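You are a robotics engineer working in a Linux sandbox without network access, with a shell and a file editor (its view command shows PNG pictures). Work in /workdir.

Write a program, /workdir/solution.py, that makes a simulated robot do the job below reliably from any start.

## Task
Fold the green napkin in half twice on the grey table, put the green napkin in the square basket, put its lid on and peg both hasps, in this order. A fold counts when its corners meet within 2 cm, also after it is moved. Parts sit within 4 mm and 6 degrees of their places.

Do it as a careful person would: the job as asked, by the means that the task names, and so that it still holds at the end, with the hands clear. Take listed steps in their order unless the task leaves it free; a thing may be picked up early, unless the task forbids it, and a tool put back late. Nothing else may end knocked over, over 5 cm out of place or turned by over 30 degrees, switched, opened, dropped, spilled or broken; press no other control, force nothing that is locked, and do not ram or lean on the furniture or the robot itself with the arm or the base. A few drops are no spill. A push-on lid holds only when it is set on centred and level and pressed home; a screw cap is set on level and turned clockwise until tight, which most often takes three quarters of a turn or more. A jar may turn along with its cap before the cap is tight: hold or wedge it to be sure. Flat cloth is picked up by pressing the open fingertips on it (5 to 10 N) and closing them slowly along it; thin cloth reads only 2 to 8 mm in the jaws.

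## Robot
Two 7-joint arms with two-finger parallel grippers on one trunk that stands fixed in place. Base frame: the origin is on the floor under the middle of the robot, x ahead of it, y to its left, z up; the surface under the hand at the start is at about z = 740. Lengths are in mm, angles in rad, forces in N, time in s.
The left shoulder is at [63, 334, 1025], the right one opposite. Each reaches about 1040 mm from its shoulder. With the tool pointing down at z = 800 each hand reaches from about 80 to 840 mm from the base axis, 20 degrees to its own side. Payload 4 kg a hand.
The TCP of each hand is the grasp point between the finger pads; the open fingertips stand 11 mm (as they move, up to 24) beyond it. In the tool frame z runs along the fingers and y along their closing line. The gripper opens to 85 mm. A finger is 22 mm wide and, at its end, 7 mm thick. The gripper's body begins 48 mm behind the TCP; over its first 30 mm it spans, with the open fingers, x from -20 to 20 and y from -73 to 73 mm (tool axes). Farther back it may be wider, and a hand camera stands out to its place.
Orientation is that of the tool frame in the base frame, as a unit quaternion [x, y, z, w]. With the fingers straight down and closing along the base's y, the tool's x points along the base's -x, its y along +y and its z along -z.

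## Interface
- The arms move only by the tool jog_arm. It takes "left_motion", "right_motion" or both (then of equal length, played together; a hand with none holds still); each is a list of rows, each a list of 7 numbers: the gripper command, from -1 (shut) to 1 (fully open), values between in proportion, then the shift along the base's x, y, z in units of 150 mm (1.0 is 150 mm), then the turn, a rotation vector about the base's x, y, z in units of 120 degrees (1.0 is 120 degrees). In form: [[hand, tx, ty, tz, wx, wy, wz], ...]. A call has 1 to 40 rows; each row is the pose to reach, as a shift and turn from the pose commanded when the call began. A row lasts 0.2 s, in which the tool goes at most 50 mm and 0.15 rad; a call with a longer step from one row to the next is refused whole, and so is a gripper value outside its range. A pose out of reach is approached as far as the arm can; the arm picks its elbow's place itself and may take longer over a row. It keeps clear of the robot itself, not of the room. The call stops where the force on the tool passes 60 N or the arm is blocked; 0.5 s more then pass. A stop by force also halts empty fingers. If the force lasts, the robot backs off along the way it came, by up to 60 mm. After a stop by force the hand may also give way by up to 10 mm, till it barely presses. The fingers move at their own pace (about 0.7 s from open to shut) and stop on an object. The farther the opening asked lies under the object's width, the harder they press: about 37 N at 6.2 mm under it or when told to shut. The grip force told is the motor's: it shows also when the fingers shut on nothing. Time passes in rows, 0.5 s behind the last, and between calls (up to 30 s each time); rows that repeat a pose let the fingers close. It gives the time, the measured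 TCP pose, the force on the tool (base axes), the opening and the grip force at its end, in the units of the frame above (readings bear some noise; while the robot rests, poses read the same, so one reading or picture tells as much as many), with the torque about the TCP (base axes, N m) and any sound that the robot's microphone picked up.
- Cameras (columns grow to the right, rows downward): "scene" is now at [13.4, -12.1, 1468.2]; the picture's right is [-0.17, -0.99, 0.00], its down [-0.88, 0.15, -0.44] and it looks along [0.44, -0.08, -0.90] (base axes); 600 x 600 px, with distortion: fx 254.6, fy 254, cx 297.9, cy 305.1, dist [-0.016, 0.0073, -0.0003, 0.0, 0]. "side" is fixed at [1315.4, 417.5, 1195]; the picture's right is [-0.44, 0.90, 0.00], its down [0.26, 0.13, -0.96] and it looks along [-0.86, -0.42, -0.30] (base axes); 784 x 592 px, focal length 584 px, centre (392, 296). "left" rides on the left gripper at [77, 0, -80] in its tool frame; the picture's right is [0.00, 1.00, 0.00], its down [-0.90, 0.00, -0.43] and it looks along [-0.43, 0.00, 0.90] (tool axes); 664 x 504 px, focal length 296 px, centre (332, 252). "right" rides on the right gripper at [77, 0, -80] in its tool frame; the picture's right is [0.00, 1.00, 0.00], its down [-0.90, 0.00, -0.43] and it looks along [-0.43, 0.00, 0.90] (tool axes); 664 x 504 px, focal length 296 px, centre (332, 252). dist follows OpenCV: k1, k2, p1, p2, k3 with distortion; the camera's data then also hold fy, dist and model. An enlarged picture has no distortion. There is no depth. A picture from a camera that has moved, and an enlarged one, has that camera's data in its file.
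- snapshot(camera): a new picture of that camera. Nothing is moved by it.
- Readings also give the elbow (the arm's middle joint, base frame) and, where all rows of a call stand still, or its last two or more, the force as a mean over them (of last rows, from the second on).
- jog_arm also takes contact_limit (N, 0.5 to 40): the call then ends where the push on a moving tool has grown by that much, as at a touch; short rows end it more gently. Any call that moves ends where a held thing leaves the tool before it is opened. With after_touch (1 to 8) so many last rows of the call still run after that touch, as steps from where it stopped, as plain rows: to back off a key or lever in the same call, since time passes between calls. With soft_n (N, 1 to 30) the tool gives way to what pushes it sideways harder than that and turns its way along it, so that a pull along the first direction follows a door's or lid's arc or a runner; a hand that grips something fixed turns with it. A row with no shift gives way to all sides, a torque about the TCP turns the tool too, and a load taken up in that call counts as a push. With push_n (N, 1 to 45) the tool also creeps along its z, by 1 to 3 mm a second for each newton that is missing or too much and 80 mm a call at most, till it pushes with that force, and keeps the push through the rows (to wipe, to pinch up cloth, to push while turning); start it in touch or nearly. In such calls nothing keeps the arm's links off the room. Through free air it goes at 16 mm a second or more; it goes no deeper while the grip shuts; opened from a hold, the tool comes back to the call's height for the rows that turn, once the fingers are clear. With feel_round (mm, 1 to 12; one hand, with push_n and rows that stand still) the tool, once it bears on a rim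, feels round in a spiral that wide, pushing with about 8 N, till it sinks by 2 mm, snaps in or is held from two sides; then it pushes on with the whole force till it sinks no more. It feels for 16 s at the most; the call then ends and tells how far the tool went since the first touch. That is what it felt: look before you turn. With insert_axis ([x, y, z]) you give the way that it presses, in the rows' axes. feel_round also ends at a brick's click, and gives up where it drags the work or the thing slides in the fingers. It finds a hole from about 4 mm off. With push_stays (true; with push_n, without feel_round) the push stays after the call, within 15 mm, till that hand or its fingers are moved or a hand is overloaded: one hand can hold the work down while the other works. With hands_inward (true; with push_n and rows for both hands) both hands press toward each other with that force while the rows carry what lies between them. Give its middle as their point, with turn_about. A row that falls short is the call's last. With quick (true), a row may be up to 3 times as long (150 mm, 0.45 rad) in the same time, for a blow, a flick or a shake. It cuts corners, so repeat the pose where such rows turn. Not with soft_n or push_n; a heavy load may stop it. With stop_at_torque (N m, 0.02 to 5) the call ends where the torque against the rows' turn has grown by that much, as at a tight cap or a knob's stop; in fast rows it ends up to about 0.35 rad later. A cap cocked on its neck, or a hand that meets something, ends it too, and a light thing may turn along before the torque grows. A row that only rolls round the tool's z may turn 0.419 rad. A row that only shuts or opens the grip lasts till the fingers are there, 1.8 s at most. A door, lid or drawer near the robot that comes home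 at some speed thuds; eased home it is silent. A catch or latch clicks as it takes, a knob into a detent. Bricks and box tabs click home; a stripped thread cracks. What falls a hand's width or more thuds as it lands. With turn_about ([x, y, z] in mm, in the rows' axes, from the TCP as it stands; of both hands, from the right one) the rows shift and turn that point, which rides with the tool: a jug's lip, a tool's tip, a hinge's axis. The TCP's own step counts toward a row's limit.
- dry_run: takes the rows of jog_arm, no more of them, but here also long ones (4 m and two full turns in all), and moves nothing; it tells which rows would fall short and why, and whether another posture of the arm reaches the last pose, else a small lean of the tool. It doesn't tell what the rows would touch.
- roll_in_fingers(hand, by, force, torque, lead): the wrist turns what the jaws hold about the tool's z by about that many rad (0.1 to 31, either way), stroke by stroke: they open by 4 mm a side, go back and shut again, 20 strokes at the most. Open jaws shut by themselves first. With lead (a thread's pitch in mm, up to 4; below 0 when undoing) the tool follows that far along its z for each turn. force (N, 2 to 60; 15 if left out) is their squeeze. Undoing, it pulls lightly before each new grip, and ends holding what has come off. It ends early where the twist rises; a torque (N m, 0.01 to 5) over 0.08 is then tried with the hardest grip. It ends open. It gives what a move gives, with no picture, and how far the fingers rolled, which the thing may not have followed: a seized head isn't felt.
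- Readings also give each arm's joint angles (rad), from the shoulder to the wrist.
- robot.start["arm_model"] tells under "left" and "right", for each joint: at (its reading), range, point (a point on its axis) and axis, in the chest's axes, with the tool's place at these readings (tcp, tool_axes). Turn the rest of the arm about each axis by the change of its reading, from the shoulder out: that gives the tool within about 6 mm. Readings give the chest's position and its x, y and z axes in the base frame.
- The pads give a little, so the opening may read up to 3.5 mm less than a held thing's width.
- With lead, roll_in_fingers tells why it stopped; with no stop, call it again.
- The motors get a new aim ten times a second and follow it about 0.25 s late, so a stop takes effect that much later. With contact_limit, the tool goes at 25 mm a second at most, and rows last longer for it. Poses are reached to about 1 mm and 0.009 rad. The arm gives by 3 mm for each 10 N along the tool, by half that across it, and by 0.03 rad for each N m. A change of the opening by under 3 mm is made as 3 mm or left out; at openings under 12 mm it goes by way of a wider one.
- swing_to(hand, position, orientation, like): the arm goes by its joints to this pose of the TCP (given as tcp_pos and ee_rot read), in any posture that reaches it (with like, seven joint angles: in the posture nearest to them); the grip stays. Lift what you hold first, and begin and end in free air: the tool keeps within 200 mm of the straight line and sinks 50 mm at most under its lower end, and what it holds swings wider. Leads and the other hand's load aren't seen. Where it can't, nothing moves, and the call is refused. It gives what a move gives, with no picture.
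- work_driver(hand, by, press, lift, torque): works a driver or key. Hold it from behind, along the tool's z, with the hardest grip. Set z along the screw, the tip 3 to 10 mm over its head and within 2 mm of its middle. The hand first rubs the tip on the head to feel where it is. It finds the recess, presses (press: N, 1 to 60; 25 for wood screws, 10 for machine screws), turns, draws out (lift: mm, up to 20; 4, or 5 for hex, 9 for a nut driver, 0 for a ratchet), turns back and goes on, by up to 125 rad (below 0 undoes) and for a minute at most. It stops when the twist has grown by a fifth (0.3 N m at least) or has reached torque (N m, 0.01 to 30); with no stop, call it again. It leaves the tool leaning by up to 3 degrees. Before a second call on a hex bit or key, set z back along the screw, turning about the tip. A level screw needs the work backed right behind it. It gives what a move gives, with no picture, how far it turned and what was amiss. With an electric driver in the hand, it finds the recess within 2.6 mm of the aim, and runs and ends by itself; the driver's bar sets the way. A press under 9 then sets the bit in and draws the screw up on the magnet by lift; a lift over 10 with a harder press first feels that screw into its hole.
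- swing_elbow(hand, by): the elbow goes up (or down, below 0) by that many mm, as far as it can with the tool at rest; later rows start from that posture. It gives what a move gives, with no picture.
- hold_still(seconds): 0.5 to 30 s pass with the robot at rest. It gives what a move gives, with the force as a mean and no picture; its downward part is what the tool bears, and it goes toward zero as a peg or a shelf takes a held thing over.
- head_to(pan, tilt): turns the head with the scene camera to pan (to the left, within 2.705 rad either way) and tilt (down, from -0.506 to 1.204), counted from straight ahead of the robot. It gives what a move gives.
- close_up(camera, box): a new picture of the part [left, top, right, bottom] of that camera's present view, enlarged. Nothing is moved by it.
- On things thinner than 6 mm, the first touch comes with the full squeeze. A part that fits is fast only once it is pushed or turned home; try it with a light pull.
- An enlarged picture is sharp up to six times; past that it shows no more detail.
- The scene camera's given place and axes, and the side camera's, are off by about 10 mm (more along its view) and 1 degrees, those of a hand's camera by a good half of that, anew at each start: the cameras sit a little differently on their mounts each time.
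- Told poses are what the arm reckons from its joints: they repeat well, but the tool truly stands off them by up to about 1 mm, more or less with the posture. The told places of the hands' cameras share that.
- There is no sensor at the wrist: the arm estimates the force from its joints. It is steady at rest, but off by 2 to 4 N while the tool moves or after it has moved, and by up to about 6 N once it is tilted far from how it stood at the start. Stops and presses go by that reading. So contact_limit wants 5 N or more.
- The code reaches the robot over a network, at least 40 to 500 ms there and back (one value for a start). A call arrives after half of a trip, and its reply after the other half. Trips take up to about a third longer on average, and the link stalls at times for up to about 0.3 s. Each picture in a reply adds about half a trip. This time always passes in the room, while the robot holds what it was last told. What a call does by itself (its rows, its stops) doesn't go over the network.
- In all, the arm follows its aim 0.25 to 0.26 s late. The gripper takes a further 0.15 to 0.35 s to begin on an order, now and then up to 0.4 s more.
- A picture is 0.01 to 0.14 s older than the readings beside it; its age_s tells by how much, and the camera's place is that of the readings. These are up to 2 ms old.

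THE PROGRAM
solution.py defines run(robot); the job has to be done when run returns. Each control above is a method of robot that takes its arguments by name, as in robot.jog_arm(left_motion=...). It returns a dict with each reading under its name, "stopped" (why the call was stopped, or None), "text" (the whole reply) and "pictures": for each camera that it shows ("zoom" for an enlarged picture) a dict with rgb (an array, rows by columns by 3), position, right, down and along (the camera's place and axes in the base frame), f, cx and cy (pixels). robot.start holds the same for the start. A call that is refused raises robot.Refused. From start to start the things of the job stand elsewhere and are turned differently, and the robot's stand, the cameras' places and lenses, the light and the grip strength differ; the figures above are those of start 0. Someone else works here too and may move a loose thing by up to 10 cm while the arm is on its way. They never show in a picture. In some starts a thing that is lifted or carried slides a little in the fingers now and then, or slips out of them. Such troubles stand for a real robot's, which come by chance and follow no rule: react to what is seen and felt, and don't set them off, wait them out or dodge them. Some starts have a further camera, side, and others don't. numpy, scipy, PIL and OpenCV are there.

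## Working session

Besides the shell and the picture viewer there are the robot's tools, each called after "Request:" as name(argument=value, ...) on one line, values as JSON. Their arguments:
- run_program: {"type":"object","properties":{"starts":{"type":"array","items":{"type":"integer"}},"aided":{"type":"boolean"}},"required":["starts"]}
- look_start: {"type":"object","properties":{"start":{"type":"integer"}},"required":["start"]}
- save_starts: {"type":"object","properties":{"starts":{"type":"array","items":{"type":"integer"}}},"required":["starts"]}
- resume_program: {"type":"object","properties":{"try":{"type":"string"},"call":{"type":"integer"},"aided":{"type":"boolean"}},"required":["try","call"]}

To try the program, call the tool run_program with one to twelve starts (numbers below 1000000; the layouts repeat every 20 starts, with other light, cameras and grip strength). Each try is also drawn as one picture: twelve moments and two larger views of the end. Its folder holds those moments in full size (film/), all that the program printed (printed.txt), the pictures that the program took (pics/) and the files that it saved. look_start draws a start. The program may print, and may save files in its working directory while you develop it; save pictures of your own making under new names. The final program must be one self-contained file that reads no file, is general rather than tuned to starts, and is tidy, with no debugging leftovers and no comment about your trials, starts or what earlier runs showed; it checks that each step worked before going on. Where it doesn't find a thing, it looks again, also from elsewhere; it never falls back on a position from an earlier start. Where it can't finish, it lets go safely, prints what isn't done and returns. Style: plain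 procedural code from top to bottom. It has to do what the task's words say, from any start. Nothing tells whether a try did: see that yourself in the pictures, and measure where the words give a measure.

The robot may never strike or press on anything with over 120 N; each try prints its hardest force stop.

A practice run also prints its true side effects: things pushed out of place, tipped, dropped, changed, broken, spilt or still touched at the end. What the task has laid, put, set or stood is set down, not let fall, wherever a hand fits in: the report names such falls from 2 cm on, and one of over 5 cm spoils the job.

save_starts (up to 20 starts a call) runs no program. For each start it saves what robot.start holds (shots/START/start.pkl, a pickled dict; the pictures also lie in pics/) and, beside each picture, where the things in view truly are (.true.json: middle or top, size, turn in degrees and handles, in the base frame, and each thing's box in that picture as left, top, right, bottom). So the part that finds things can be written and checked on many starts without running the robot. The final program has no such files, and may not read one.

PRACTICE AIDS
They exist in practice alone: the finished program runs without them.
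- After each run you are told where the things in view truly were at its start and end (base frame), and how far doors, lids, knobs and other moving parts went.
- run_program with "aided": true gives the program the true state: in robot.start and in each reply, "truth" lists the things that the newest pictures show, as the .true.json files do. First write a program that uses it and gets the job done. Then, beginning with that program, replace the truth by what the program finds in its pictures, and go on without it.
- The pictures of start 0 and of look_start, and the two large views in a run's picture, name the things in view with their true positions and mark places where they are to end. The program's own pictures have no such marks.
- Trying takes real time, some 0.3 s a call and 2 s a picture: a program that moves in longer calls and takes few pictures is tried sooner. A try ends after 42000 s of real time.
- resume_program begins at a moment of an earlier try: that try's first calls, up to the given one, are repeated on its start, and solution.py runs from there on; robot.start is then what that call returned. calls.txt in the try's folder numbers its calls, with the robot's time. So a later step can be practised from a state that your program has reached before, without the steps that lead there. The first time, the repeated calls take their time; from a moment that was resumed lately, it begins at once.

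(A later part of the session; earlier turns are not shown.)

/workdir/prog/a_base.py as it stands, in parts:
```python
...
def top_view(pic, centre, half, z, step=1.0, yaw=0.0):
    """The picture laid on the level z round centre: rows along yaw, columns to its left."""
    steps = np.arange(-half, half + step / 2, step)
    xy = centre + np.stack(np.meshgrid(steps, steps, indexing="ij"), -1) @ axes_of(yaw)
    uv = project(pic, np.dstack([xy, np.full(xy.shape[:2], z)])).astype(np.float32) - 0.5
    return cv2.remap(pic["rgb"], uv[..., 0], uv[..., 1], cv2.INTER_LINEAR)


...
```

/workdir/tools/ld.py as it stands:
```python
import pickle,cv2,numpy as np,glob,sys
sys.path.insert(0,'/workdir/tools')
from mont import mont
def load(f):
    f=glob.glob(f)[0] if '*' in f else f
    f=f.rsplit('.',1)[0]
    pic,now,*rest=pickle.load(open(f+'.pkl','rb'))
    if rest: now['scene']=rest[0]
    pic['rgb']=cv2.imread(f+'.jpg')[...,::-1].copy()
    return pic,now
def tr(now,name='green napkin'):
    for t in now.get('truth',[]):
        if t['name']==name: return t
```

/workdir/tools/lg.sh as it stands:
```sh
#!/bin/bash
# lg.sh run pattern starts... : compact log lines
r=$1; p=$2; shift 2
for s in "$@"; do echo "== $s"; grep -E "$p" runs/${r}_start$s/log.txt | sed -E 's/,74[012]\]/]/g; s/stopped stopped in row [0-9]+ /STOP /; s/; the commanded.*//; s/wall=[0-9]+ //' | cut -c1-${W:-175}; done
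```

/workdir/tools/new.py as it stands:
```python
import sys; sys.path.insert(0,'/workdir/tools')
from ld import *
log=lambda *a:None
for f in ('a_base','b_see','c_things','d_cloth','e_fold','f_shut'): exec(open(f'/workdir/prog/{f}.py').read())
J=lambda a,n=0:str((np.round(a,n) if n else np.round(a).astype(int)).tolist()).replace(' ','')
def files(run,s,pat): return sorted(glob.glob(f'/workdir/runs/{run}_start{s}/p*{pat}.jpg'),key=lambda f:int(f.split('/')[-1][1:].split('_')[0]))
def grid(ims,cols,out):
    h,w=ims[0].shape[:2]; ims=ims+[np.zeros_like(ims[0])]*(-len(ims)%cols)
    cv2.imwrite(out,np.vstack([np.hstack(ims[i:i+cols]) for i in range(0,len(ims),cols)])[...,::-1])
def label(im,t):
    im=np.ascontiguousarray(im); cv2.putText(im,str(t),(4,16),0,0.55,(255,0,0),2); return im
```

```bash
cd /workdir; W=200 tools/lg.sh 044 "SHAPE|HOLD|FLAT|FIX|FOLD1|ROLL|PACKET|SCOOP|SHORT|blocked|passed|FAILED|60" 14 15 19 | grep -v "LOCATE\|PEGS\|PINCH\|laid\|knob\|touch\|CAL" | sed -E 's/\[-?[0-9.]+, -?[0-9.]+, .*\] (carry|let_go)/\1/'
```

```text
== 14
 117 SHAPE area 0.27 [-136,-191,-59,-113] stray 105 T [[439,-23],[367,-67],[518,-159],[560,29]] top60
 117 HOLD ('left', 'right') [494,-28] span 194 line 0.46 set() -1.0
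 160 SHAPE area 0.39 [-193,-30,-83,4] stray 109 T [[583,-8],[352,-103],[548,24],[353,254,747]] top36
 160 HOLD ('left', 'right') [478,82] span 237 line 2.19 {'right'} 1.0
 226 SHAPE area 0.58 [-94,-48,-27,-162] stray 17 T [[712,-81],[421,53],[518,124],[668,190]] top39
 226 HOLD ('left',) [480,71] span 0 line 1.57 ['right'] -1.0
 304 SHAPE area 0.41 [-46,-145,29,-188] stray 45 T [[592,15],[440,27],[607,112,747],[742,30,761]] top38
 304 HOLD ('left', 'right') [532,40] span 268 line 3.12 {'left', 'right'} -1.0
 322 SHORT left [9.21e+01 1.00e-02] [398,43,884] let_go
 322 SHORT right [6.506e+01 4.000e-02] [665,37,884] let_go
 374 SHAPE area 0.40 [-50,-152,50,-195] stray 41 T [[591,17],[438,18,743],[605,118,746],[743,48,761]] top38
 374 HOLD ('left', 'right') [527,40] span 286 line 3.08 {'left', 'right'} -1.0
 442 SHAPE area 0.40 [-79,-149,59,-177] stray 37 T [[586,18],[415,23,746],[603,119,747],[741,51,761]] top39
 442 HOLD ('left',) [586,141] span 0 line 1.57 ['right'] 1.0
 475 FAILED time
== 15
 108 SHAPE area 0.32 [-116,-133,-107,-173] stray 49 T [[390,26],[313,-36],[475,-99],[523,46]] top70
 108 HOLD ('left', 'right') [509,-14] span 134 line 1.29 {'right'} 1.0
 150 SHAPE area 0.30 [-114,-133,-131,-159] stray 53 T [[391,26],[311,-36],[484,-93],[531,51]] top63
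 150 HOLD ('left', 'right') [497,-15] span 140 line 1.09 {'right'} 1.0
 154 STOP (right hand): the force on the tool passed its limit at 60 N (the readings are from after the stop); th
 183 SHAPE area 0.31 [-111,-139,-124,-159] stray 51 T [[391,26],[311,-36],[485,-94],[530,46]] top63
 183 HOLD ('left', 'right') [445,33] span 206 line -0.03 set() -1.0
 258 SHAPE area 0.71 [-35,-37,-59,-78] stray 20 T [[319,29,760],[592,-90],[598,248],[324,214]] top31
 258 HOLD ('left', 'right') [567,71] span 273 line 1.48 {'right'} 1.0
 287 SHAPE area 0.84 [-20,-22,-24,-26] stray 20 T [[365,-24,745],[708,-8,743],[718,303],[417,265]] top26
 287 HOLD ('left', 'right') [528,8] span 287 line 3.13 {'right', 'left'} -1.0
 295 SHORT left [125.95   0.25] [383,9,765] carry
 295 SHORT right [108.37   0.14] [672,7,765] carry
 304 STOP (left hand): the arm was blocked (forearm on the other arm)
 307 SHAPE area 0.84 [-19,-23,-22,-25] stray 21 T [[365,-24,745],[708,-8,743],[718,303],[417,265]] top26
 307 HOLD ('left', 'right') [523,8] span 287 line 3.12 {'right', 'left'} -1.0
 310 SHORT left [123.99   0.24] [379,11,765] carry
 310 SHORT right [106.6    0.12] [667,5,765] carry
 317 STOP (left hand): the arm was blocked (arm near the other arm)
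 321 SHAPE area 0.84 [-20,-23,-23,-24] stray 21 T [[365,-24,745],[708,-8,743],[718,303],[417,265]] top26
 321 HOLD ('left', 'right') [526,9] span 290 line 3.13 {'right', 'left'} -1.0
 324 SHORT left [126.19   0.24] [380,11,765] carry
 324 SHORT right [107.48   0.13] [671,7,765] carry
 331 SHORT left [3.82e+01 2.00e-02] [397,46,884] let_go
 331 SHORT right [6.93e+01 1.00e-02] [655,6,884] let_go
 334 SHAPE area 0.85 [-19,-22,-22,-24] stray 21 T [[365,-24,745],[708,-8,743],[718,303],[417,265]] top26
 334 HOLD ('left', 'right') [527,8] span 287 line 3.13 {'right', 'left'} -1.0
 337 SHORT left [120.22   0.21] [383,9,765] carry
 337 SHORT right [106.7    0.13] [672,7,765] carry
 346 SHORT left [7.705e+01 2.000e-02] [397,43,884] let_go
 346 SHORT right [9.967e+01 2.000e-02] [657,1,884] let_go
 349 SHAPE area 0.85 [-19,-23,-21,-24] stray 22 T [[365,-24,745],[708,-8,743],[718,303],[417,265]] top26
 349 HOLD ('left', 'right') [522,8] span 287 line 3.12 {'right', 'left'} -1.0
 352 SHORT left [114.37   0.18] [378,11,765] carry
 352 SHORT right [106.89   0.12] [666,4,765] carry
 362 SHORT left [8.774e+01 1.000e-02] [391,42,884] let_go
 362 SHORT right [6.903e+01 1.000e-02] [652,-3,884] let_go
 364 SHAPE area 0.84 [-20,-23,-22,-24] stray 20 T [[365,-24,745],[708,-8],[719,303],[417,265]] top26
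 364 HOLD ('left', 'right') [525,9] span 291 line 3.13 {'right', 'left'} -1.0
 368 SHORT left [120.99   0.21] [379,11,765] carry
 368 SHORT right [107.42   0.13] [671,7,765] carry
 375 STOP (left hand): the arm was blocked (forearm on the other arm)
 378 SHAPE area 0.84 [-26,-23,-20,-24] stray 21 T [[365,-24,745],[708,-8],[719,303],[417,265]] top26
 378 HOLD ('left', 'right') [528,8] span 286 line 3.14 {'right', 'left'} -1.0
 382 SHORT left [141.36   0.33] [384,8,765] carry
 382 SHORT right [127.65   0.27] [672,8,765] carry
 396 SHAPE area 0.85 [-20,-23,-22,-23] stray 21 T [[365,-24,745],[708,-8],[719,303],[417,265]] top26
 396 HOLD ('left', 'right') [523,8] span 290 line 3.12 {'right', 'left'} -1.0
 400 SHORT left [123.9    0.24] [377,11,765] carry
 400 SHORT right [107.1    0.13] [669,4,765] carry
 407 SHORT left [7.46e+01 2.00e-02] [394,46,884] let_go
 407 SHORT right [7.18e+01 1.00e-02] [653,2,884] let_go
 407 FAILED time
 408 SHORT left [208.4   0. ] [394,45,1024] [0.08, 0.904, -1.056, 1.84, 0.967, 1.007, -1.777] withdraw
== 19
  93 SHAPE area 0.31 [-149,-112,-143,-125] stray 50 T [[529,-41],[466,-95],[631,-156],[656,64]] top52
  93 HOLD ('left', 'right') [637,-41] span 203 line 1.42 {'right'} 1.0
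 122 SHAPE area 0.69 [-38,-19,-16,-157] stray 36 T [[358,58],[431,-200,769],[700,-263],[691,47]] top29
 122 HOLD ('left', 'right') [513,27] span 276 line 0.01 set() -1.0
 239 FAILED the napkin is not in sight
```

```bash
cd /workdir; grep -h "## fix" runs/044_start{4,7,9}/log.txt | cut -c1-150; python - <<'E'
exec(open('/workdir/tools/new.py').read())
ims=[]
for s in (4,9):
    fs=files('044',s,'*')
    for i,f in enumerate(fs):
        if f.endswith('fix.jpg') and len(ims)<(9 if s==4 else 15):
            h='left' if '_left_' in f else 'right'
            pre=[g for g in fs[:i] if h+'_survey' in g][-1]; post=[g for g in fs[i:] if h+'_survey' in g][0]
            p,st=load(pre); c=np.array(tr(st)['own_corners'][3][:2])
            ims.append(label(top_view(p,c,75,741,0.5)[::-1,::-1][:300,:300],f'{s} pre'))
            ims.append(label(cv2.resize(load(f)[0]['rgb'][:400,100:564],(348,300))[:,24:324],'held'))
            p,st=load(post); ims.append(label(top_view(p,c,75,741,0.5)[::-1,::-1][:300,:300],'post '+J(np.array(tr(st)['own_corners'][3])-[*c,741])))
grid(ims,6,'/workdir/v/a.jpg')
E
```

```text
 401 ## fix p60 1.6/50.4 T [[326,-46,742],[682,-63,742],[643,291,741],[385,230,824]] top117
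 262 ## fix p46 50.4/1.4 T [[737,181,741],[381,216,741],[409,-137,742],[676,-88,825]] top118
 355 ## fix p66 49.7/1.4 T [[715,211,741],[359,246,741],[376,-111,742],[646,-63,789]] top101
```

View /workdir/v/a.jpg

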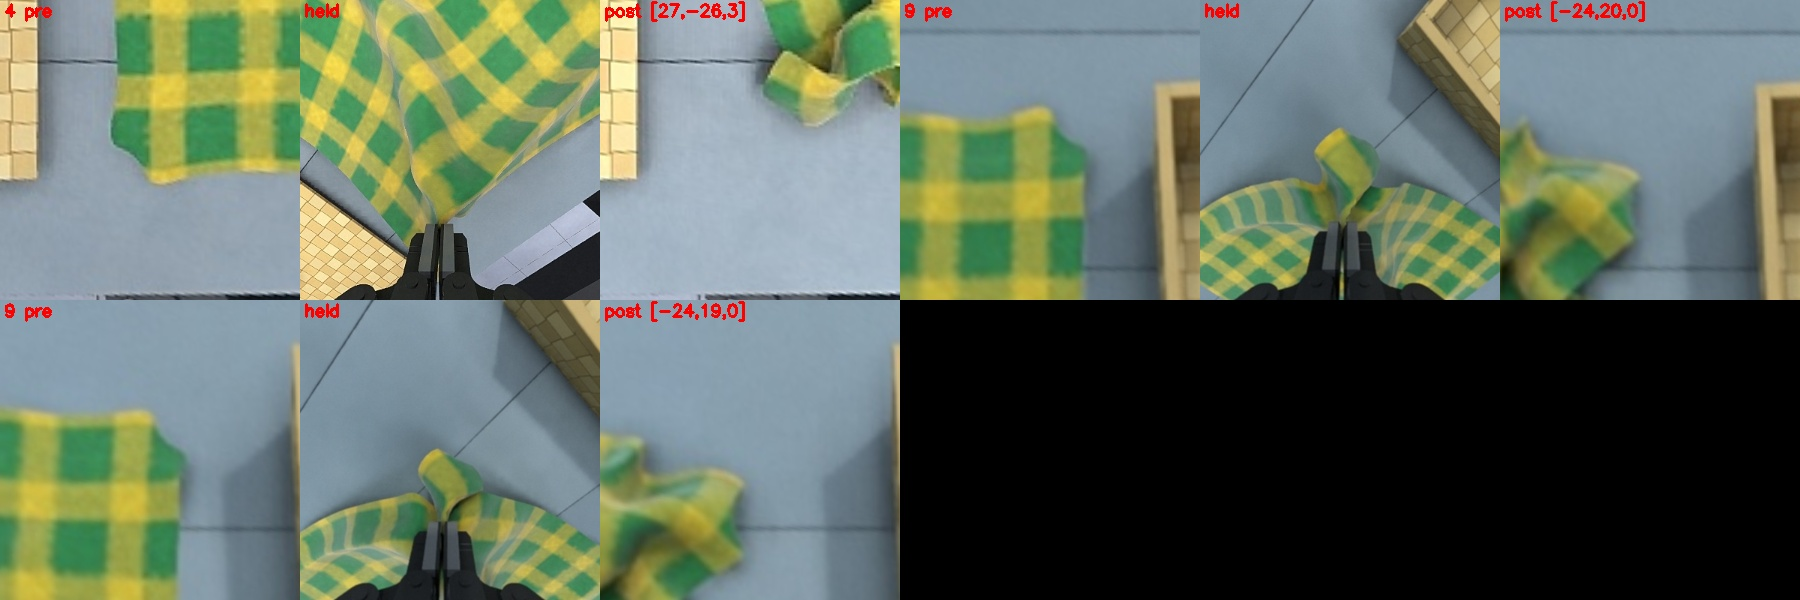

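```bash
cd /workdir; for s in 4 7 9; do grep -A1 "FIX" runs/044_start$s/log.txt | grep PINCH | sed -E 's/wall=[0-9]+ //' | cut -c1-140; done; echo; grep -h PINCH runs/044_start*/log.txt | sed -E 's/.* l \[[^]]*\] F\[[^]]*\] (w[0-9.]+) g([0-9]+).* r \[[^]]*\] F\[[^]]*\] (w[0-9.]+) g([0-9]+).*/\1\/\3/' | tr '\n' ' '; ls src; grep -l "def haul" src/*
```

```text
 201 PINCH l [369.7,229.5,768.6] F[2,-2,-2] w0.0 g22 q7 0.3 | r [479.7,-35.6,1050.6] F[-1,1,0] w50.0 g0 q7 -1.5
 249 PINCH l [419.9,235.8,768.9] F[0,0,-2] w0.0 g21 q7 0.4 | r [479.0,-35.5,1050.6] F[-1,1,0] w50.4 g0 q7 -1.6
 298 PINCH l [391.4,225.8,769.4] F[1,-2,-1] w0.7 g21 q7 0.2 | r [481.0,-35.0,1050.1] F[-2,0,1] w50.4 g0 q7 -1.6
 351 PINCH l [379.4,227.3,770.0] F[0,-2,-2] w0.0 g22 q7 0.2 | r [480.2,-35.7,1049.1] F[-1,1,-1] w49.7 g0 q7 -1.6
 400 PINCH l [395.7,217.0,769.9] F[1,-2,0] w1.6 g21 q7 0.2 | r [480.2,-35.2,1050.1] F[-2,2,-1] w50.4 g0 q7 -1.6
 235 PINCH l [480.3,132.7,1049.8] F[-1,0,1] w50.4 g0 q7 -1.9 | r [381.6,-113.8,768.8] F[0,0,0] w0.0 g23 q7 0.7
 283 PINCH l [480.8,133.4,1050.7] F[-1,2,0] w50.4 g0 q7 -1.9 | r [376.3,-131.5,769.5] F[0,1,-2] w0.0 g23 q7 0.8
 213 PINCH l [479.9,182.7,1050.8] F[0,-1,2] w49.7 g0 q7 -1.9 | r [671.5,-89.1,767.8] F[0,0,1] w0.0 g19 q7 -0.8
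 260 PINCH l [480.1,182.2,1049.2] F[1,0,1] w50.4 g0 q7 -1.8 | r [659.1,-72.8,767.3] F[1,2,0] w1.4 g26 q7 -0.8
 353 PINCH l [480.7,182.7,1049.7] F[1,0,0] w49.7 g0 q7 -1.7 | r [645.2,-59.7,766.6] F[2,0,2] w1.4 g26 q7 -0.9

w2.1/w2.1 w0.0/w0.0 w0.0/w0.0 w0.0/w0.0 w0.0/w0.0 w0.0/w0.0 w0.0/w0.0 w2.1/w2.1 w2.1/w2.1 w2.1/w2.1 w0.0/w0.0 w2.1/w2.1 w50.1/w2.1 w0.0/w0.0 w2.0/w4.4 w2.4/w2.0 w2.0/w50.4 w2.0/w0.0 w2.8/w0.0 w3.2/w50.4 w0.0/w2.1 w2.1/w2.4 w2.1/w2.1 w0.0/w0.0 w0.0/w0.0 w0.0/w0.0 w0.0/w0.0 w0.0/w0.0 w0.0/w0.0 w0.0/w0.0 w0.0/w0.0 w1.6/w2.0 w2.4/w2.4 w1.6/w1.6 w0.7/w1.6 w2.0/w2.0 w2.0/w2.0 w0.0/w50.0 w2.0/w2.0 w0.0/w50.4 w2.0/w2.0 w0.7/w50.4 w2.3/w2.0 w0.0/w49.7 w2.0/w2.0 w1.6/w50.4 w2.0/w2.0 w49.9/w2.3 w2.0/w2.3 w2.0/w2.0 w2.0/w2.0 w2.0/w2.0 w2.0/w49.9 w3.2/w2.0 w2.0/w2.3 w2.0/w2.0 w2.0/w2.0 w50.4/w0.0 w2.0/w2.0 w50.4/w0.0 w2.0/w2.0 w2.0/w2.0 w50.0/w4.0 w1.4/w1.4 w2.2/w2.2 w2.2/w2.2 w49.7/w0.0 w2.2/w2.2 w50.4/w1.4 w2.2/w2.2 w49.7/w1.4 w2.2/w2.2 cals.py
chain.py
chain2.py
chain3.py
cloth.py
cloth2.py
cloth3.py
cloth4.py
cloth5.py
dbg.py
exp1.py
exp10.py
exp11.py
exp12.py
exp13.py
exp14.py
exp15.py
exp16.py
exp17.py
exp18.py
exp19.py
exp2.py
exp20.py
exp21.py
exp22.py
exp23.py
exp24.py
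exp25.py
exp26.py
exp3.py
exp4.py
exp5.py
exp6.py
exp7.py
exp8.py
exp9.py
lib0.py
lib1.py
lib2.py
lib3.py
src/cloth5.py
src/exp20.py
src/exp22.py
src/exp23.py
src/exp24.py
src/exp25.py
src/exp26.py
```

```bash
cd /workdir; python - <<'E'
exec(open('/workdir/tools/new.py').read())
ims=[]
for s in (1,7):
    fs=files('044',s,'*'); i=[k for k,f in enumerate(fs) if 'Tgate' in f][-1]
    for f in fs[i-1:i+2]: ims.append(label(load(f)[0]['rgb'],f[-25:]))
grid(ims,3,'/workdir/v/a.jpg')
E
ls runs/044_start15/film
```

```text
00_0s.png
01_30s.png
02_48s.png
03_75s.png
04_94s.png
05_122s.png
06_147s.png
07_189s.png
08_232s.png
09_295s.png
10_349s.png
11_410s.png
```

View /workdir/v/a.jpg

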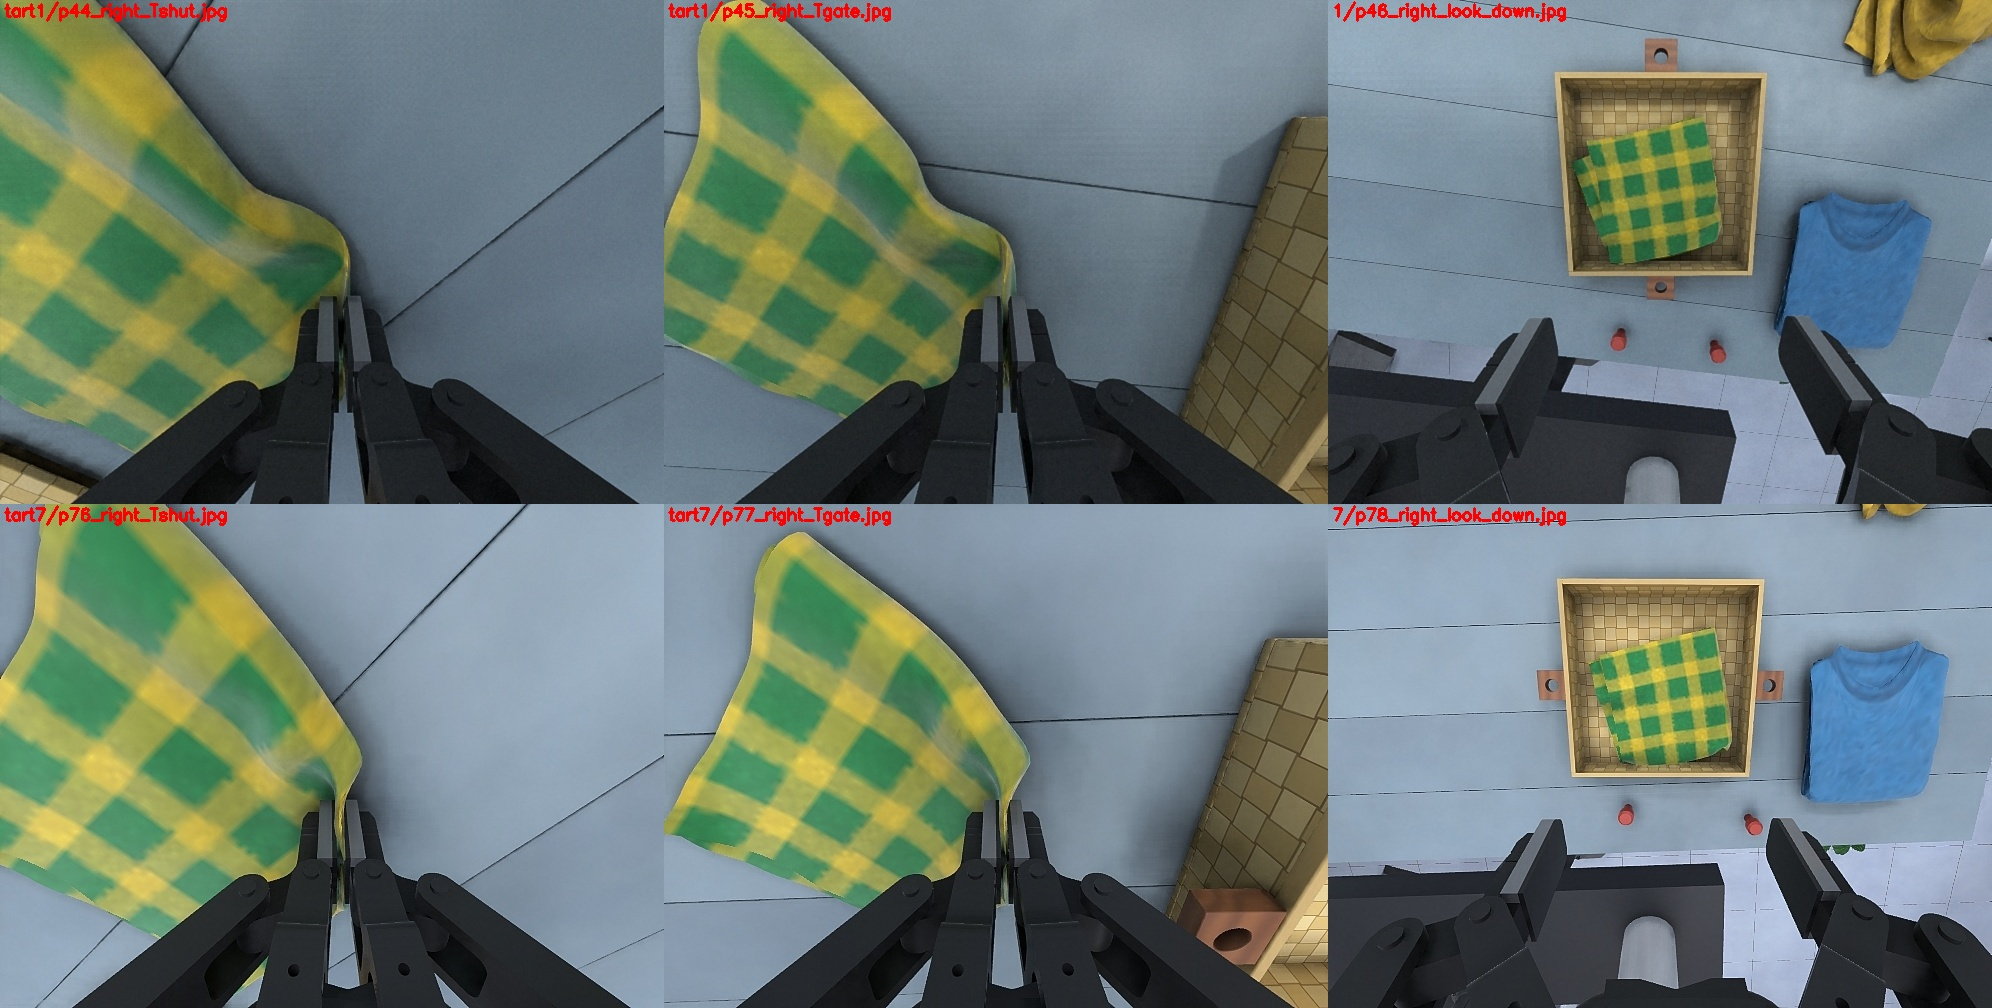

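```bash
cd /workdir; grep -n "^def " src/cloth5.py src/exp26.py | cut -c1-140; sed -n '/^def pinch/,/^def [a-oq-z]/p' src/cloth5.py | head -50; sed -n '/^def haul/,/^def [a-gi-z]/p' src/exp26.py | head -60
```

```text
src/cloth5.py:4:def photo(robot, hand, tag=''):
src/cloth5.py:7:def square(centre, yaw, long, wide):
src/cloth5.py:10:def paint(shape, polygons):
src/cloth5.py:16:def disc(radius):
src/cloth5.py:19:def outlines(things):
src/cloth5.py:22:def tints(view):
src/cloth5.py:29:def cloth_in(pic, centre, things):
src/cloth5.py:37:def survey(robot, y, things, tag='top'):
src/cloth5.py:45:def area(rim):
src/cloth5.py:48:def raster(rim, origin, yaw, size, polygons=()):
src/cloth5.py:55:def pose(hand, tip, yaw, lean=(0, 0)):
src/cloth5.py:65:def tip_of(hand):
src/cloth5.py:68:def hold_between(left, right, inward=()):
src/cloth5.py:72:def pair(hold, z, lean=(0, 0), width=None, **changes):
src/cloth5.py:78:def carry(robot, poses, **options):
src/cloth5.py:81:def bring(robot, hold, z, middle, line, top):
src/cloth5.py:88:def stroke(robot, hold, rows, **options):
src/cloth5.py:92:def pinch(robot, hold, width, direct=False, plough=(0, 0), lean=(0, 0), push=9):
src/cloth5.py:108:def let_go(robot, hold):
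src/cloth5.py:111:def inside(rim, point):
src/cloth5.py:114:def sides_of(rim, last_way):
src/cloth5.py:132:def pinch_spots(rim, line, footprint, things, near):
src/cloth5.py:139:def closest(points, to):
src/cloth5.py:142:def edge_hold(rim, last_way, things, near):
src/cloth5.py:155:def tip_hold(rim, things, near, deep=False):
src/cloth5.py:170:def spread(robot, hold, ahead, lane, near):
src/cloth5.py:193:def dwell(robot, hand):
src/cloth5.py:200:def edge_line(rim, a, b):
src/cloth5.py:210:def crossing(a, b):
src/cloth5.py:213:def corners_of(rim):
src/cloth5.py:221:def misfit(rim, long, wide):
src/cloth5.py:230:def ears_of(rim):
src/cloth5.py:241:def turn_out(robot, size, tip, way, lane):
src/cloth5.py:255:def middle_hold(corners, insets, inward=()):
src/cloth5.py:260:def set_free(robot, hands):
src/cloth5.py:264:def lay(robot, hold, end, line, way, run, top, tag):
src/cloth5.py:274:def roll(robot, hand, centre, out, into, radius, tilt, angles, sign=1):
src/cloth5.py:288:def scoop(robot, hold, inward, depth, rise, follow):
src/cloth5.py:308:def haul(robot, hold, basket, length, top):
src/exp26.py:1:def haul(robot, hold, basket, way, top, last):
src/exp26.py:14:def run(robot):
def pinch(robot, hold, width, direct=False, plough=(0, 0), lean=(0, 0), push=9):
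    """Presses the open fingertips on the cloth, gathers a ridge between them and takes hold of it."""
    shorter = 57.15 - np.sqrt(57.15 ** 2 - (width / 2 - 5) ** 2)
    if carry(robot, [pair(hold, 830, lean, width), pair(hold, TABLE_Z + 4 - shorter + width / 2 * np.linalg.norm(lean), lean, width)])["stopped"]:
        return False
    widths = np.r_[[width] * 4, np.linspace(width, 14, int((width - 14) / 6) + 1), [7, 0, 0, 0] if direct else []]
    stroke(robot, hold, [(at(plough, 0) * (width - max(w, 4)) / 2, w) for w in widths], push_n=push); rep('gathered')
    hold["middle"] = hold["middle"] + np.array(plough) * (width - max(widths[-1], 4)) / 2
    if not direct:
        stroke(robot, hold, [(8 * UP, 17)])
        stroke(robot, hold, [(0 * UP, 0)])
    if max(map(gap, hold["hands"])) > 9:
        note(robot.hold_still(seconds=1))
    rep('PINCH')
    return min(map(gap, hold["hands"])) > 1.3

def let_go(robot, hold):
def pinch_spots(rim, line, footprint, things, near):
    """For each hand the places that it reaches with both fingers on the cloth and clear of other things."""
    mask, blocked, axes = raster(rim, rim.mean(0), line, 300, outlines(things))
    fits = cv2.erode(mask, np.ones(footprint, np.uint8)) > cv2.dilate(blocked, np.ones((51, 125), np.uint8))
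    spots = rim.mean(0) + (np.argwhere(fits) - 300) @ axes.T
    return {h: spots[(spots[:, 0] > near + 32) & (np.abs(np.linalg.norm(spots - SHOULDER[h][:2], axis=1) - 488) < 224)] for h in HANDS}

def closest(points, to):
def haul(robot, hold, basket, way, top, last):
    centre = basket[0]; yaw = nearest(basket[1], 0, np.pi / 2)
    start, first = hold["middle"], unit(hold["line"] - np.pi / 2)
    see(robot, 'Tshut')
    path = [(start, 765)] + [(centre + u * unit(yaw) + v * unit(yaw + np.pi / 2), z) for u, v, z in V['path']]
    tail, rows = start - 110 * first, []
    for middle, z in path:
        ahead = heading(middle - tail)
        tail = middle - 110 * unit(ahead)
        rows.append(pair(hold, z, middle=middle, line=ahead + np.pi / 2))
    move(robot, left=[(at(centre + (0, 480), 980), tool(0, (0, 0.7)))])
    for a, b in zip([0] + V['stops'], V['stops']):
        carry(robot, rows[a:b], speed=V.get('speed', 130)); see(robot, 'Trim%d' % b, 'left')
def run(robot):
```

```bash
cd /workdir; sed -n 241,254p src/cloth5.py; sed -n 288,330p src/cloth5.py; sed -n 14,60p src/exp26.py; grep -h -A4 "FIX\|EAR" runs/03[0-9]_start*/log.txt | grep -E "FIX|EAR|PINCH" | sed -E 's/wall=[0-9]+ //' | cut -c1-150 | head -40
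```

```text
def turn_out(robot, size, tip, way, lane):
    """Raises a ridge along the diagonal behind a tucked corner, which lets it spring open, and smooths it again."""
    hand = "left" if tip[1] > lane else "right"
    back, width = V['fix'][V['fixes'] % len(V['fix'])]; V['fixes'] += 1
    hold = dict(middle=tip + (2 * max(size, 12) + back) * unit(way), span=0, line=nearest(way, bearing(hand, tip), np.pi), inward=("right",), hands=(hand,), splay=0)
    pinch(robot, hold, width, direct=True)
    carry(robot, [pair(hold, 785)])
    for n in range(3):
        snap(robot, hand, tag='fix'); log('FIX', back, width, (C()[3] - tip_of(hand)).round(), np.linalg.norm(C()[3] - tip_of(hand)).round())
        if n < 2: note(robot.hold_still(seconds=2))
    carry(robot, [pair(hold, 745)])
    stroke(robot, hold, [(0 * UP, w) for w in (0, 0, 0, 14, 23, 32, 41, width, width)], push_n=6)
    move(robot, **{hand: [(where(hand) + 60 * UP,), (at((480, lane + SIDE[hand] * 130), 950),)]})

def scoop(robot, hold, inward, depth, rise, follow):
    """The inner finger pins the layers while the outer one raises their fold against it."""
    hand, widest = hold["hands"][0], depth + 12
    def rows(width):
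        tilt = np.arcsin(min(0.3, rise / max(width, 1)))
        shorter = 57.15 - np.sqrt(57.15 ** 2 - (width / 2 - 5) ** 2)
        z = TABLE_Z + (width / 2 + 7) * np.sin(tilt) - shorter * np.cos(tilt)
        return pair(hold, z, -tilt * inward, middle=hold["middle"] + (depth - follow * (widest - width) / 2 - width / 2 * np.cos(tilt) + shorter * np.sin(tilt)) * inward)[hand]
    first = rows(widest)
    if carry(robot, [{hand: (first[0] + z * UP, first[1], widest)} for z in (80, 40, 4)])["stopped"]:
        return False
    see(robot, 'Tdown')
    widths = np.r_[[widest] * 4, np.linspace(widest, 8, int((widest - 8) / 4) + 1), 4, 0, 0, 0]
    play(robot, {hand: [(rows(max(w, 4))[0] - first[0] + where(hand), rows(max(w, 4))[1], ahead) for w, ahead in zip(widths, np.r_[widths[1:], 0])]}, regardless=True, push_n=8)
    hold["middle"] = tip_of(hand)[:2]
    if gap(hand) > 9:
        note(robot.hold_still(seconds=1))
    rep('SCOOP')
    return gap(hand) > 1.3

def haul(robot, hold, basket, length, top):
    """Draws the packet by its fold over the basket's wall and lays it on the bottom."""
    centre, way = basket[0], unit(nearest(basket[1], -np.pi / 2, np.pi / 2))
    start, gate = hold["middle"], centre - 150 * way
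    reach = np.linalg.norm(gate - start)
    knots = np.array([start, start + reach / 3 * unit(hold["line"] - np.pi / 2), gate - reach / 3 * way, gate])
    rows = []
    for s in np.linspace(0, 1, 7)[1:]:
        middle = np.array([(1 - s) ** 3, 3 * s * (1 - s) ** 2, 3 * s * s * (1 - s), s ** 3]) @ knots
        ahead = np.array([(1 - s) ** 2, 2 * s * (1 - s), s * s]) @ np.diff(knots, axis=0)
        rows.append(pair(hold, 741 + (top - 741) * min(1, s + 0.2), middle=middle, line=heading(ahead) + np.pi / 2))
    hold["line"] = heading(way) + np.pi / 2
    see(robot, 'Tshut')
    carry(robot, rows, speed=150); move(robot, left=[(at(centre - 150 * way + (-20, 220), 950), tool(0, (0, 0.8)))]); see(robot, 'Tgate', 'left')
    carry(robot, [pair(hold, z, middle=centre + d * way) for d, z in ((-85, top), (-45, 790))], speed=120); see(robot, 'Trim', 'left')
    carry(robot, [pair(hold, z, middle=centre + d * way) for d, z in ((0, 765), (length - 80, 753))], speed=120); see(robot, 'Tin', 'left')
    stroke(robot, hold, [(at(way * w / 2, 0), w) for w in (14, 20, 24, 24, 24)] + [(at(way * 12, z), 24) for z in (25, 50, 80, 120)])
def run(robot):
    note(robot.start)
    grip.update(left=50, right=50)
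    V.update(TRIAL)
    snap(robot, 'left'); see(robot, 'FOLD2'); y = tr()['centre'][1]
    V['k'] = k = V['start']
    for h in HANDS: camera_error[h] = np.array(CALS[k][h])
    basket = pose_of('plaited basket'); snap(robot, 'left'); lid = pose_of('plaited lid')
    rim = survey(robot, y, [(lid, 752), (basket, 800)], 'fold2'); misfit(rim, NAPKIN / 2, NAPKIN / 2)
    c = corners_of(rim)
    inward = unit(heading(c[3] - c[2]) - np.pi / 2)
    hold = dict(middle=c[2] + V['share'] * (c[3] - c[2]), span=0, line=heading(inward) - np.pi / 2, inward=('right',), hands=('right',), splay=0)
    move(robot, left=[(P(540, y + 175, 1000), tool(0, (0, 0.6)), 85)])
    if not scoop(robot, hold, inward, *V['scoop']): return
    haul(robot, hold, basket, unit(nearest(basket[1] + np.pi / 4, V['way'], np.pi / 2)), V['top'], V['last'])
EARS [2, 2, 3, 17]
PINCH t=102.9 l [354.6, 194.7, 769.4] F[-2, -4, -2] w1.6 g37 q3 -0.3 q7 -0.2 | r [480.6, -108.1, 1050.1] F[-1, 0, 1] w49.7 g0 q3 0.1 q7 -2.0
EARS [1, 2, 2, 0]
PINCH t=122.8 l [493.5, 196.7, 769.0] F[-1, -2, 0] w2.1 g37 q3 -0.0 q7 -1.9 | r [496.1, -116.8, 768.3] F[1, 0, -1] w2.1 g36 q3 0.1 q7 -1.9
EARS [-1, 16, 4, 0]
PINCH t=112.5 l [480.1, 204.4, 1050.7] F[0, 2, 2] w50.4 g0 q3 0.1 q7 -1.8 | r [610.5, -115.3, 780.6] F[-1, 1, 1] w0.0 g23 q3 -0.1 q7 -1.3
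EARS [-1, 18, 4, 0]
PINCH t=133.1 l [479.7, 204.4, 1049.9] F[-1, 2, 2] w50.4 g0 q3 0.1 q7 -1.8 | r [612.7, -115.0, 768.0] F[-3, 1, 0] w0.0 g23 q3 -0.1 q7 -1.3
EARS [0, 21, 3, 1]
PINCH t=152.2 l [479.8, 204.4, 1050.0] F[-1, 1, 2] w50.4 g0 q3 0.1 q7 -1.8 | r [604.0, -131.0, 785.2] F[0, -1, 1] w0.0 g23 q3 -0.0 q7 -1.3
EARS [-1, 5, 2, 1]
PINCH t=176.3 l [512.6, 189.7, 770.0] F[-1, 0, 2] w2.1 g29 q3 0.0 q7 -1.5 | r [437.5, -113.0, 769.8] F[0, 0, 1] w2.1 g29 q3 -0.4 q7 0.4
EARS [0, 25, 0, -1]
PINCH t=153.3 l [480.4, 159.5, 1050.5] F[-1, 0, 0] w50.8 g0 q3 -0.1 q7 -2.0 | r [645.2, -132.6, 768.3] F[1, 2, 1] w0.0 g28 q3 -0.0 q7 -1.2
EARS [0, 23, 4, -1]
PINCH t=172.3 l [480.3, 158.3, 1049.9] F[0, 0, 1] w50.8 g0 q3 -0.1 q7 -2.0 | r [642.4, -147.5, 767.1] F[1, 3, 2] w0.0 g28 q3 -0.0 q7 -1.2
EARS [24, 4, -1, 3]
PINCH t=225.7 l [660.3, 176.2, 765.5] F[0, 1, 2] w2.0 g34 q3 -0.3 q7 -1.2 | r [479.7, -101.0, 1050.2] F[0, 4, 1] w50.5 g0 q3 0.2 q7 -2.0
EARS [21, 5, -1, 2]
PINCH t=245.4 l [663.9, 183.4, 766.3] F[0, 0, 0] w1.7 g35 q3 -0.3 q7 -1.2 | r [479.8, -101.3, 1049.6] F[1, 3, 2] w50.5 g0 q3 0.2 q7 -2.0
EARS [6, 2, 0, 2]
PINCH t=157.2 l [538.8, 299.4, 770.7] F[0, -1, 1] w1.9 g36 q3 0.0 q7 -1.6 | r [539.4, -14.7, 765.7] F[0, -2, 0] w1.9 g36 q3 0.2 q7 -2.0
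EARS [4, 13, 4, 1]
PINCH t=116.4 l [479.6, 189.9, 1050.2] F[-2, 1, 0] w49.7 g0 q3 -0.0 q7 -1.9 | r [633.8, -124.5, 766.0] F[1, -2, -1] w0.0 g23 q3 -0.1 q7 -1.3
EARS [13, 3, 1, 3]
PINCH t=179.0 l [641.2, 209.4, 767.5] F[0, 2, -3] w2.1 g8 q3 -0.2 q7 -1.1 | r [479.8, -70.5, 1050.7] F[0, 0, -1] w49.9 g0 q3 0.1 q7 -2.1
EARS [14, 4, 1, 2]
PINCH t=198.8 l [648.6, 209.3, 765.7] F[0, 0, 0] w1.6 g28 q3 -0.2 q7 -1.1 | r [479.4, -70.7, 1049.8] F[1, 0, -2] w49.9 g0 q3 0.1 q7 -2.1
EARS [23, 2, 0, 3]
PINCH t=139.3 l [626.4, 284.5, 767.0] F[-1, -2, 0] w1.5 g36 q3 -0.1 q7 -0.9 | r [480.0, 5.1, 1049.5] F[-2, -2, -1] w49.9 g0 q3 0.2 q7 -2.2
EARS [20, -1, 4, 5]
PINCH t=228.9 l [634.5, 287.3, 767.2] F[-2, 1, -2] w0.0 g1 q3 -0.3 q7 -1.1 | r [479.6, 5.2, 1049.9] F[-1, -1, 0] w50.4 g0 q3 0.4 q7 -2.1
EARS [16, 0, 3, 4]
PINCH t=247.6 l [653.4, 284.4, 767.5] F[0, 0, -2] w1.1 g35 q3 -0.3 q7 -1.0 | r [480.1, 4.9, 1050.0] F[1, 0, 0] w50.4 g0 q3 0.4 q7 -2.1
EARS [15, 0, 4, 4]
PINCH t=266.4 l [652.5, 296.6, 766.9] F[0, 0, -1] w1.1 g21 q3 -0.3 q7 -1.0 | r [480.1, 4.9, 1050.0] F[0, 0, 0] w50.4 g0 q3 0.4 q7 -2.1
EARS [12, 0, 4, 3]
PINCH t=288.1 l [500.7, 305.9, 769.3] F[0, 1, -2] w2.0 g36 q3 -0.2 q7 -1.8 | r [500.3, -6.3, 767.3] F[-2, -1, 0] w2.0 g36 q3 0.3 q7 -1.9
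EARS [3, 2, 0, 15]
PINCH t=140.9 l [352.3, 54.7, 770.0] F[0, -1, 1] w2.0 g24 q3 -0.3 q7 -0.3 | r [479.8, -227.7, 1049.4] F[0, 0, 1] w50.4 g0 q3 0.1 q7 -1.8
```

View /workdir/runs/044_start15/film/09_295s.png

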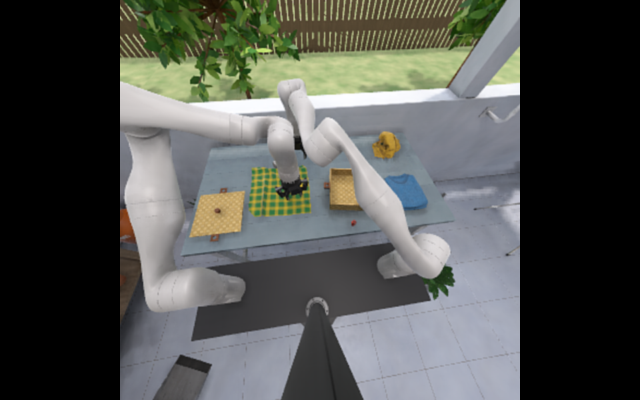

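```bash
cd /workdir; python - <<'E'
exec(open('/workdir/tools/new.py').read())
for s in (0,15):
    for f in files('044',s,'*')[:26]:
        if '_right_' in f or 'survey' in f:
            st=pickle.load(open(f[:-4]+'.pkl','rb'))[1]; h='right' if '_right_' in f else 'left'
            print(f.split('/')[-1][:-4],J(st[h+'_tcp_pos']),J(st[h+'_joint angles'],1),J(st[h+'_elbow']))
am=pickle.load(open('/workdir/shots/0/start.pkl','rb'))['arm_model']
for j in am['right']['joints'] if 'joints' in am['right'] else [am['right']]: print(j)
E
```

```text
p02_right_look_down [480,-260,1089] [0.0,0.1,-0.2,1.6,0.1,1.2,-0.2] [116,-333,1442]
p04_right_calibrate [480,-341,1054] [-0.2,0.3,-0.2,1.5,0.1,1.4,-0.0] [173,-355,1429]
p06_right_calibrate [550,-410,985] [-0.4,0.5,-0.4,1.4,0.2,1.3,1.2] [250,-417,1390]
p08_right_calibrate [579,-341,924] [-0.1,0.6,-0.1,1.4,0.0,1.1,-0.0] [299,-353,1371]
p10_right_calibrate [550,-270,985] [0.3,0.5,0.2,1.4,-0.1,1.2,-1.3] [252,-283,1396]
p11_right_look_down [490,-339,1074] [0.0,0.1,0.0,1.6,-0.0,1.2,0.0] [121,-335,1441]
p12_right_look_down [289,-334,1038] [-0.0,-0.3,0.0,2.2,0.0,1.1,0.0] [-77,-335,1423]
p16_left_survey [480,152,1050] [0.3,0.4,-0.2,1.4,0.1,1.4,-2.0] [208,297,1417]
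p17_right_survey [480,-108,1050] [0.3,0.4,-0.3,1.3,0.1,1.4,-2.2] [226,-287,1409]
p18_right_look_down [491,-347,1075] [-0.5,0.2,-0.5,1.6,0.1,1.2,0.2] [122,-372,1439]
p19_right_look_down [290,-334,1040] [-0.7,-0.4,-0.4,2.1,-0.2,1.1,0.3] [-62,-243,1418]
p21_left_survey [479,152,1050] [0.3,0.4,-0.2,1.4,0.1,1.4,-2.0] [207,296,1417]
p22_right_survey [479,-108,1050] [-2.0,-0.8,-1.6,1.3,-0.8,1.7,-1.4] [172,-53,1321]
p23_right_look_down [491,-346,1075] [-2.4,-0.3,-2.0,1.6,-0.4,1.3,0.7] [147,-234,1425]
p24_right_look_down [289,-335,1040] [-2.3,0.4,-2.5,2.1,0.3,1.2,-0.4] [-58,-449,1411]
p26_left_survey [630,151,1050] [0.3,0.7,-0.0,0.7,0.0,1.7,-1.9] [335,252,1333]
p02_right_look_down [480,-260,1089] [-0.0,0.1,-0.2,1.6,0.1,1.2,-0.2] [118,-336,1442]
p04_right_calibrate [403,-260,1054] [-0.0,0.1,-0.2,1.7,0.0,1.3,-0.2] [108,-337,1443]
p06_right_calibrate [474,-331,984] [-0.3,0.3,-0.3,1.7,0.1,1.1,1.1] [190,-370,1423]
p08_right_calibrate [504,-260,924] [0.1,0.5,-0.1,1.7,0.0,1.0,-0.2] [245,-316,1402]
p10_right_calibrate [474,-191,984] [0.5,0.4,0.2,1.6,-0.1,1.2,-1.6] [197,-267,1418]
p11_right_look_down [414,-261,1075] [0.3,-0.0,0.1,1.8,0.0,1.2,-0.2] [54,-338,1445]
p12_right_look_down [212,-258,1039] [0.4,-0.5,-0.1,2.2,0.0,1.2,-0.5] [-123,-404,1396]
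p18_left_survey [481,239,1050] [0.7,0.3,0.6,1.5,-0.2,1.4,-1.6] [172,252,1423]
p19_right_survey [480,-19,1051] [0.5,0.5,-0.3,1.1,0.2,1.5,-2.3] [255,-235,1385]
p20_right_look_down [413,-248,1074] [-0.1,0.0,-0.4,1.8,0.1,1.2,-0.5] [61,-336,1446]
p21_right_look_down [212,-259,1040] [-0.1,-0.5,-0.3,2.2,-0.1,1.2,-0.2] [-153,-318,1388]
p23_left_survey [480,240,1051] [0.6,0.3,0.6,1.5,-0.2,1.4,-1.6] [172,255,1423]
p24_right_survey [480,-19,1051] [0.3,0.6,-0.7,1.1,0.4,1.5,-2.5] [288,-265,1373]
p25_right_look_down [413,-248,1074] [-1.0,0.1,-1.4,1.8,0.2,1.2,-0.6] [76,-375,1443]
p26_right_look_down [211,-258,1039] [-0.6,-0.7,-0.5,2.2,-0.3,1.3,0.3] [-156,-184,1355]
{'at': [1.99456, -0.66165, 1.31458, 1.66853, 0.64001, 1.64777, 2.45341], 'range': [[-3.05433, 3.05433], [-2.19911, 2.19911], [-3.05433, 3.05433], [0.03491, 2.53073], [-3.05433, 3.05433], [-2.04204, 2.04204], [-3.05433, 3.05433]], 'point': [[60.0, -330.0, -128.4], [64.9, -327.8, 0.0], [123.9, -443.0, 166.0], [173.5, -557.1, 335.7], [330.8, -421.6, 355.8], [412.4, -354.5, 364.0], [412.5, -354.4, 196.6]], 'axis': [[0.0, 0.0, 1.0], [-0.9116, -0.4111, 0.0], [-0.2526, 0.5601, -0.7889], [-0.5448, 0.5915, 0.5944], [-0.7711, -0.6319, -0.0779], [-0.6337, 0.7735, -0.0011], [-0.0015, 0.0002, 1.0]], 'slides': [False, False, False, False, False, False, False], 'tcp': [412.7, -354.5, 54.5], 'tool_axes': [[-1.0, 0.0018, -0.0015], [0.0018, 1.0, -0.0002], [0.0015, -0.0002, -1.0]]}
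```

```bash
cd /workdir; cat >> tools/new.py <<'E'
def surveys(run,s):
    out=[]
    for L in files(run,s,'left_survey'):
        n=int(L.split('/')[-1][1:].split('_')[0]); R=glob.glob(L.rsplit('/',1)[0]+'/p%02d_right_survey.jpg'%(n+1))[0]
        (a,st),(b,st2)=load(L),load(R); st['truth']=st.get('truth',[])+st2.get('truth',[]); out.append(({'left':a,'right':b},st))
    return out
def mosaic(v,c,half,z=741,step=1.0):
    a,b=top_view(v['left'],c,half,z,step),top_view(v['right'],c,half,z,step); n=a.shape[1]//2; a[:,:n]=b[:,:n]; return np.ascontiguousarray(a[::-1,::-1])
def mark(im,c,half,p,col,step=1.0,t=None):
    uv=(int((c[1]+half-p[1])/step),int((c[0]+half-p[0])/step)); cv2.circle(im,uv,3,col,-1)
    if t is not None: cv2.putText(im,str(t),(uv[0]+4,uv[1]-4),0,0.5,col,2)
E
python - <<'E'
exec(open('/workdir/tools/new.py').read())
ims=[]
for s,n in ((4,4),(9,4),(7,4)):
    last=None; k=0
    for v,st in surveys('044',s):
        t=tr(st)
        if t is None or abs(st['left_tcp_pos'][0]-480)>10: continue
        oc=np.array(t['own_corners'])
        if last is not None and np.abs(oc-last).max()<22: continue
        last=oc; c=np.array([510,st['scene']['lane']]); im=mosaic(v,c,230)
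        for i,p in enumerate(oc): mark(im,c,230,p,(255,0,255),t=i)
        ims.append(label(im,f"{s} t={st['t']:.0f}")); k+=1
        if k==n: break
grid(ims,4,'/workdir/v/a.jpg')
E
```

```text
(no output)
```

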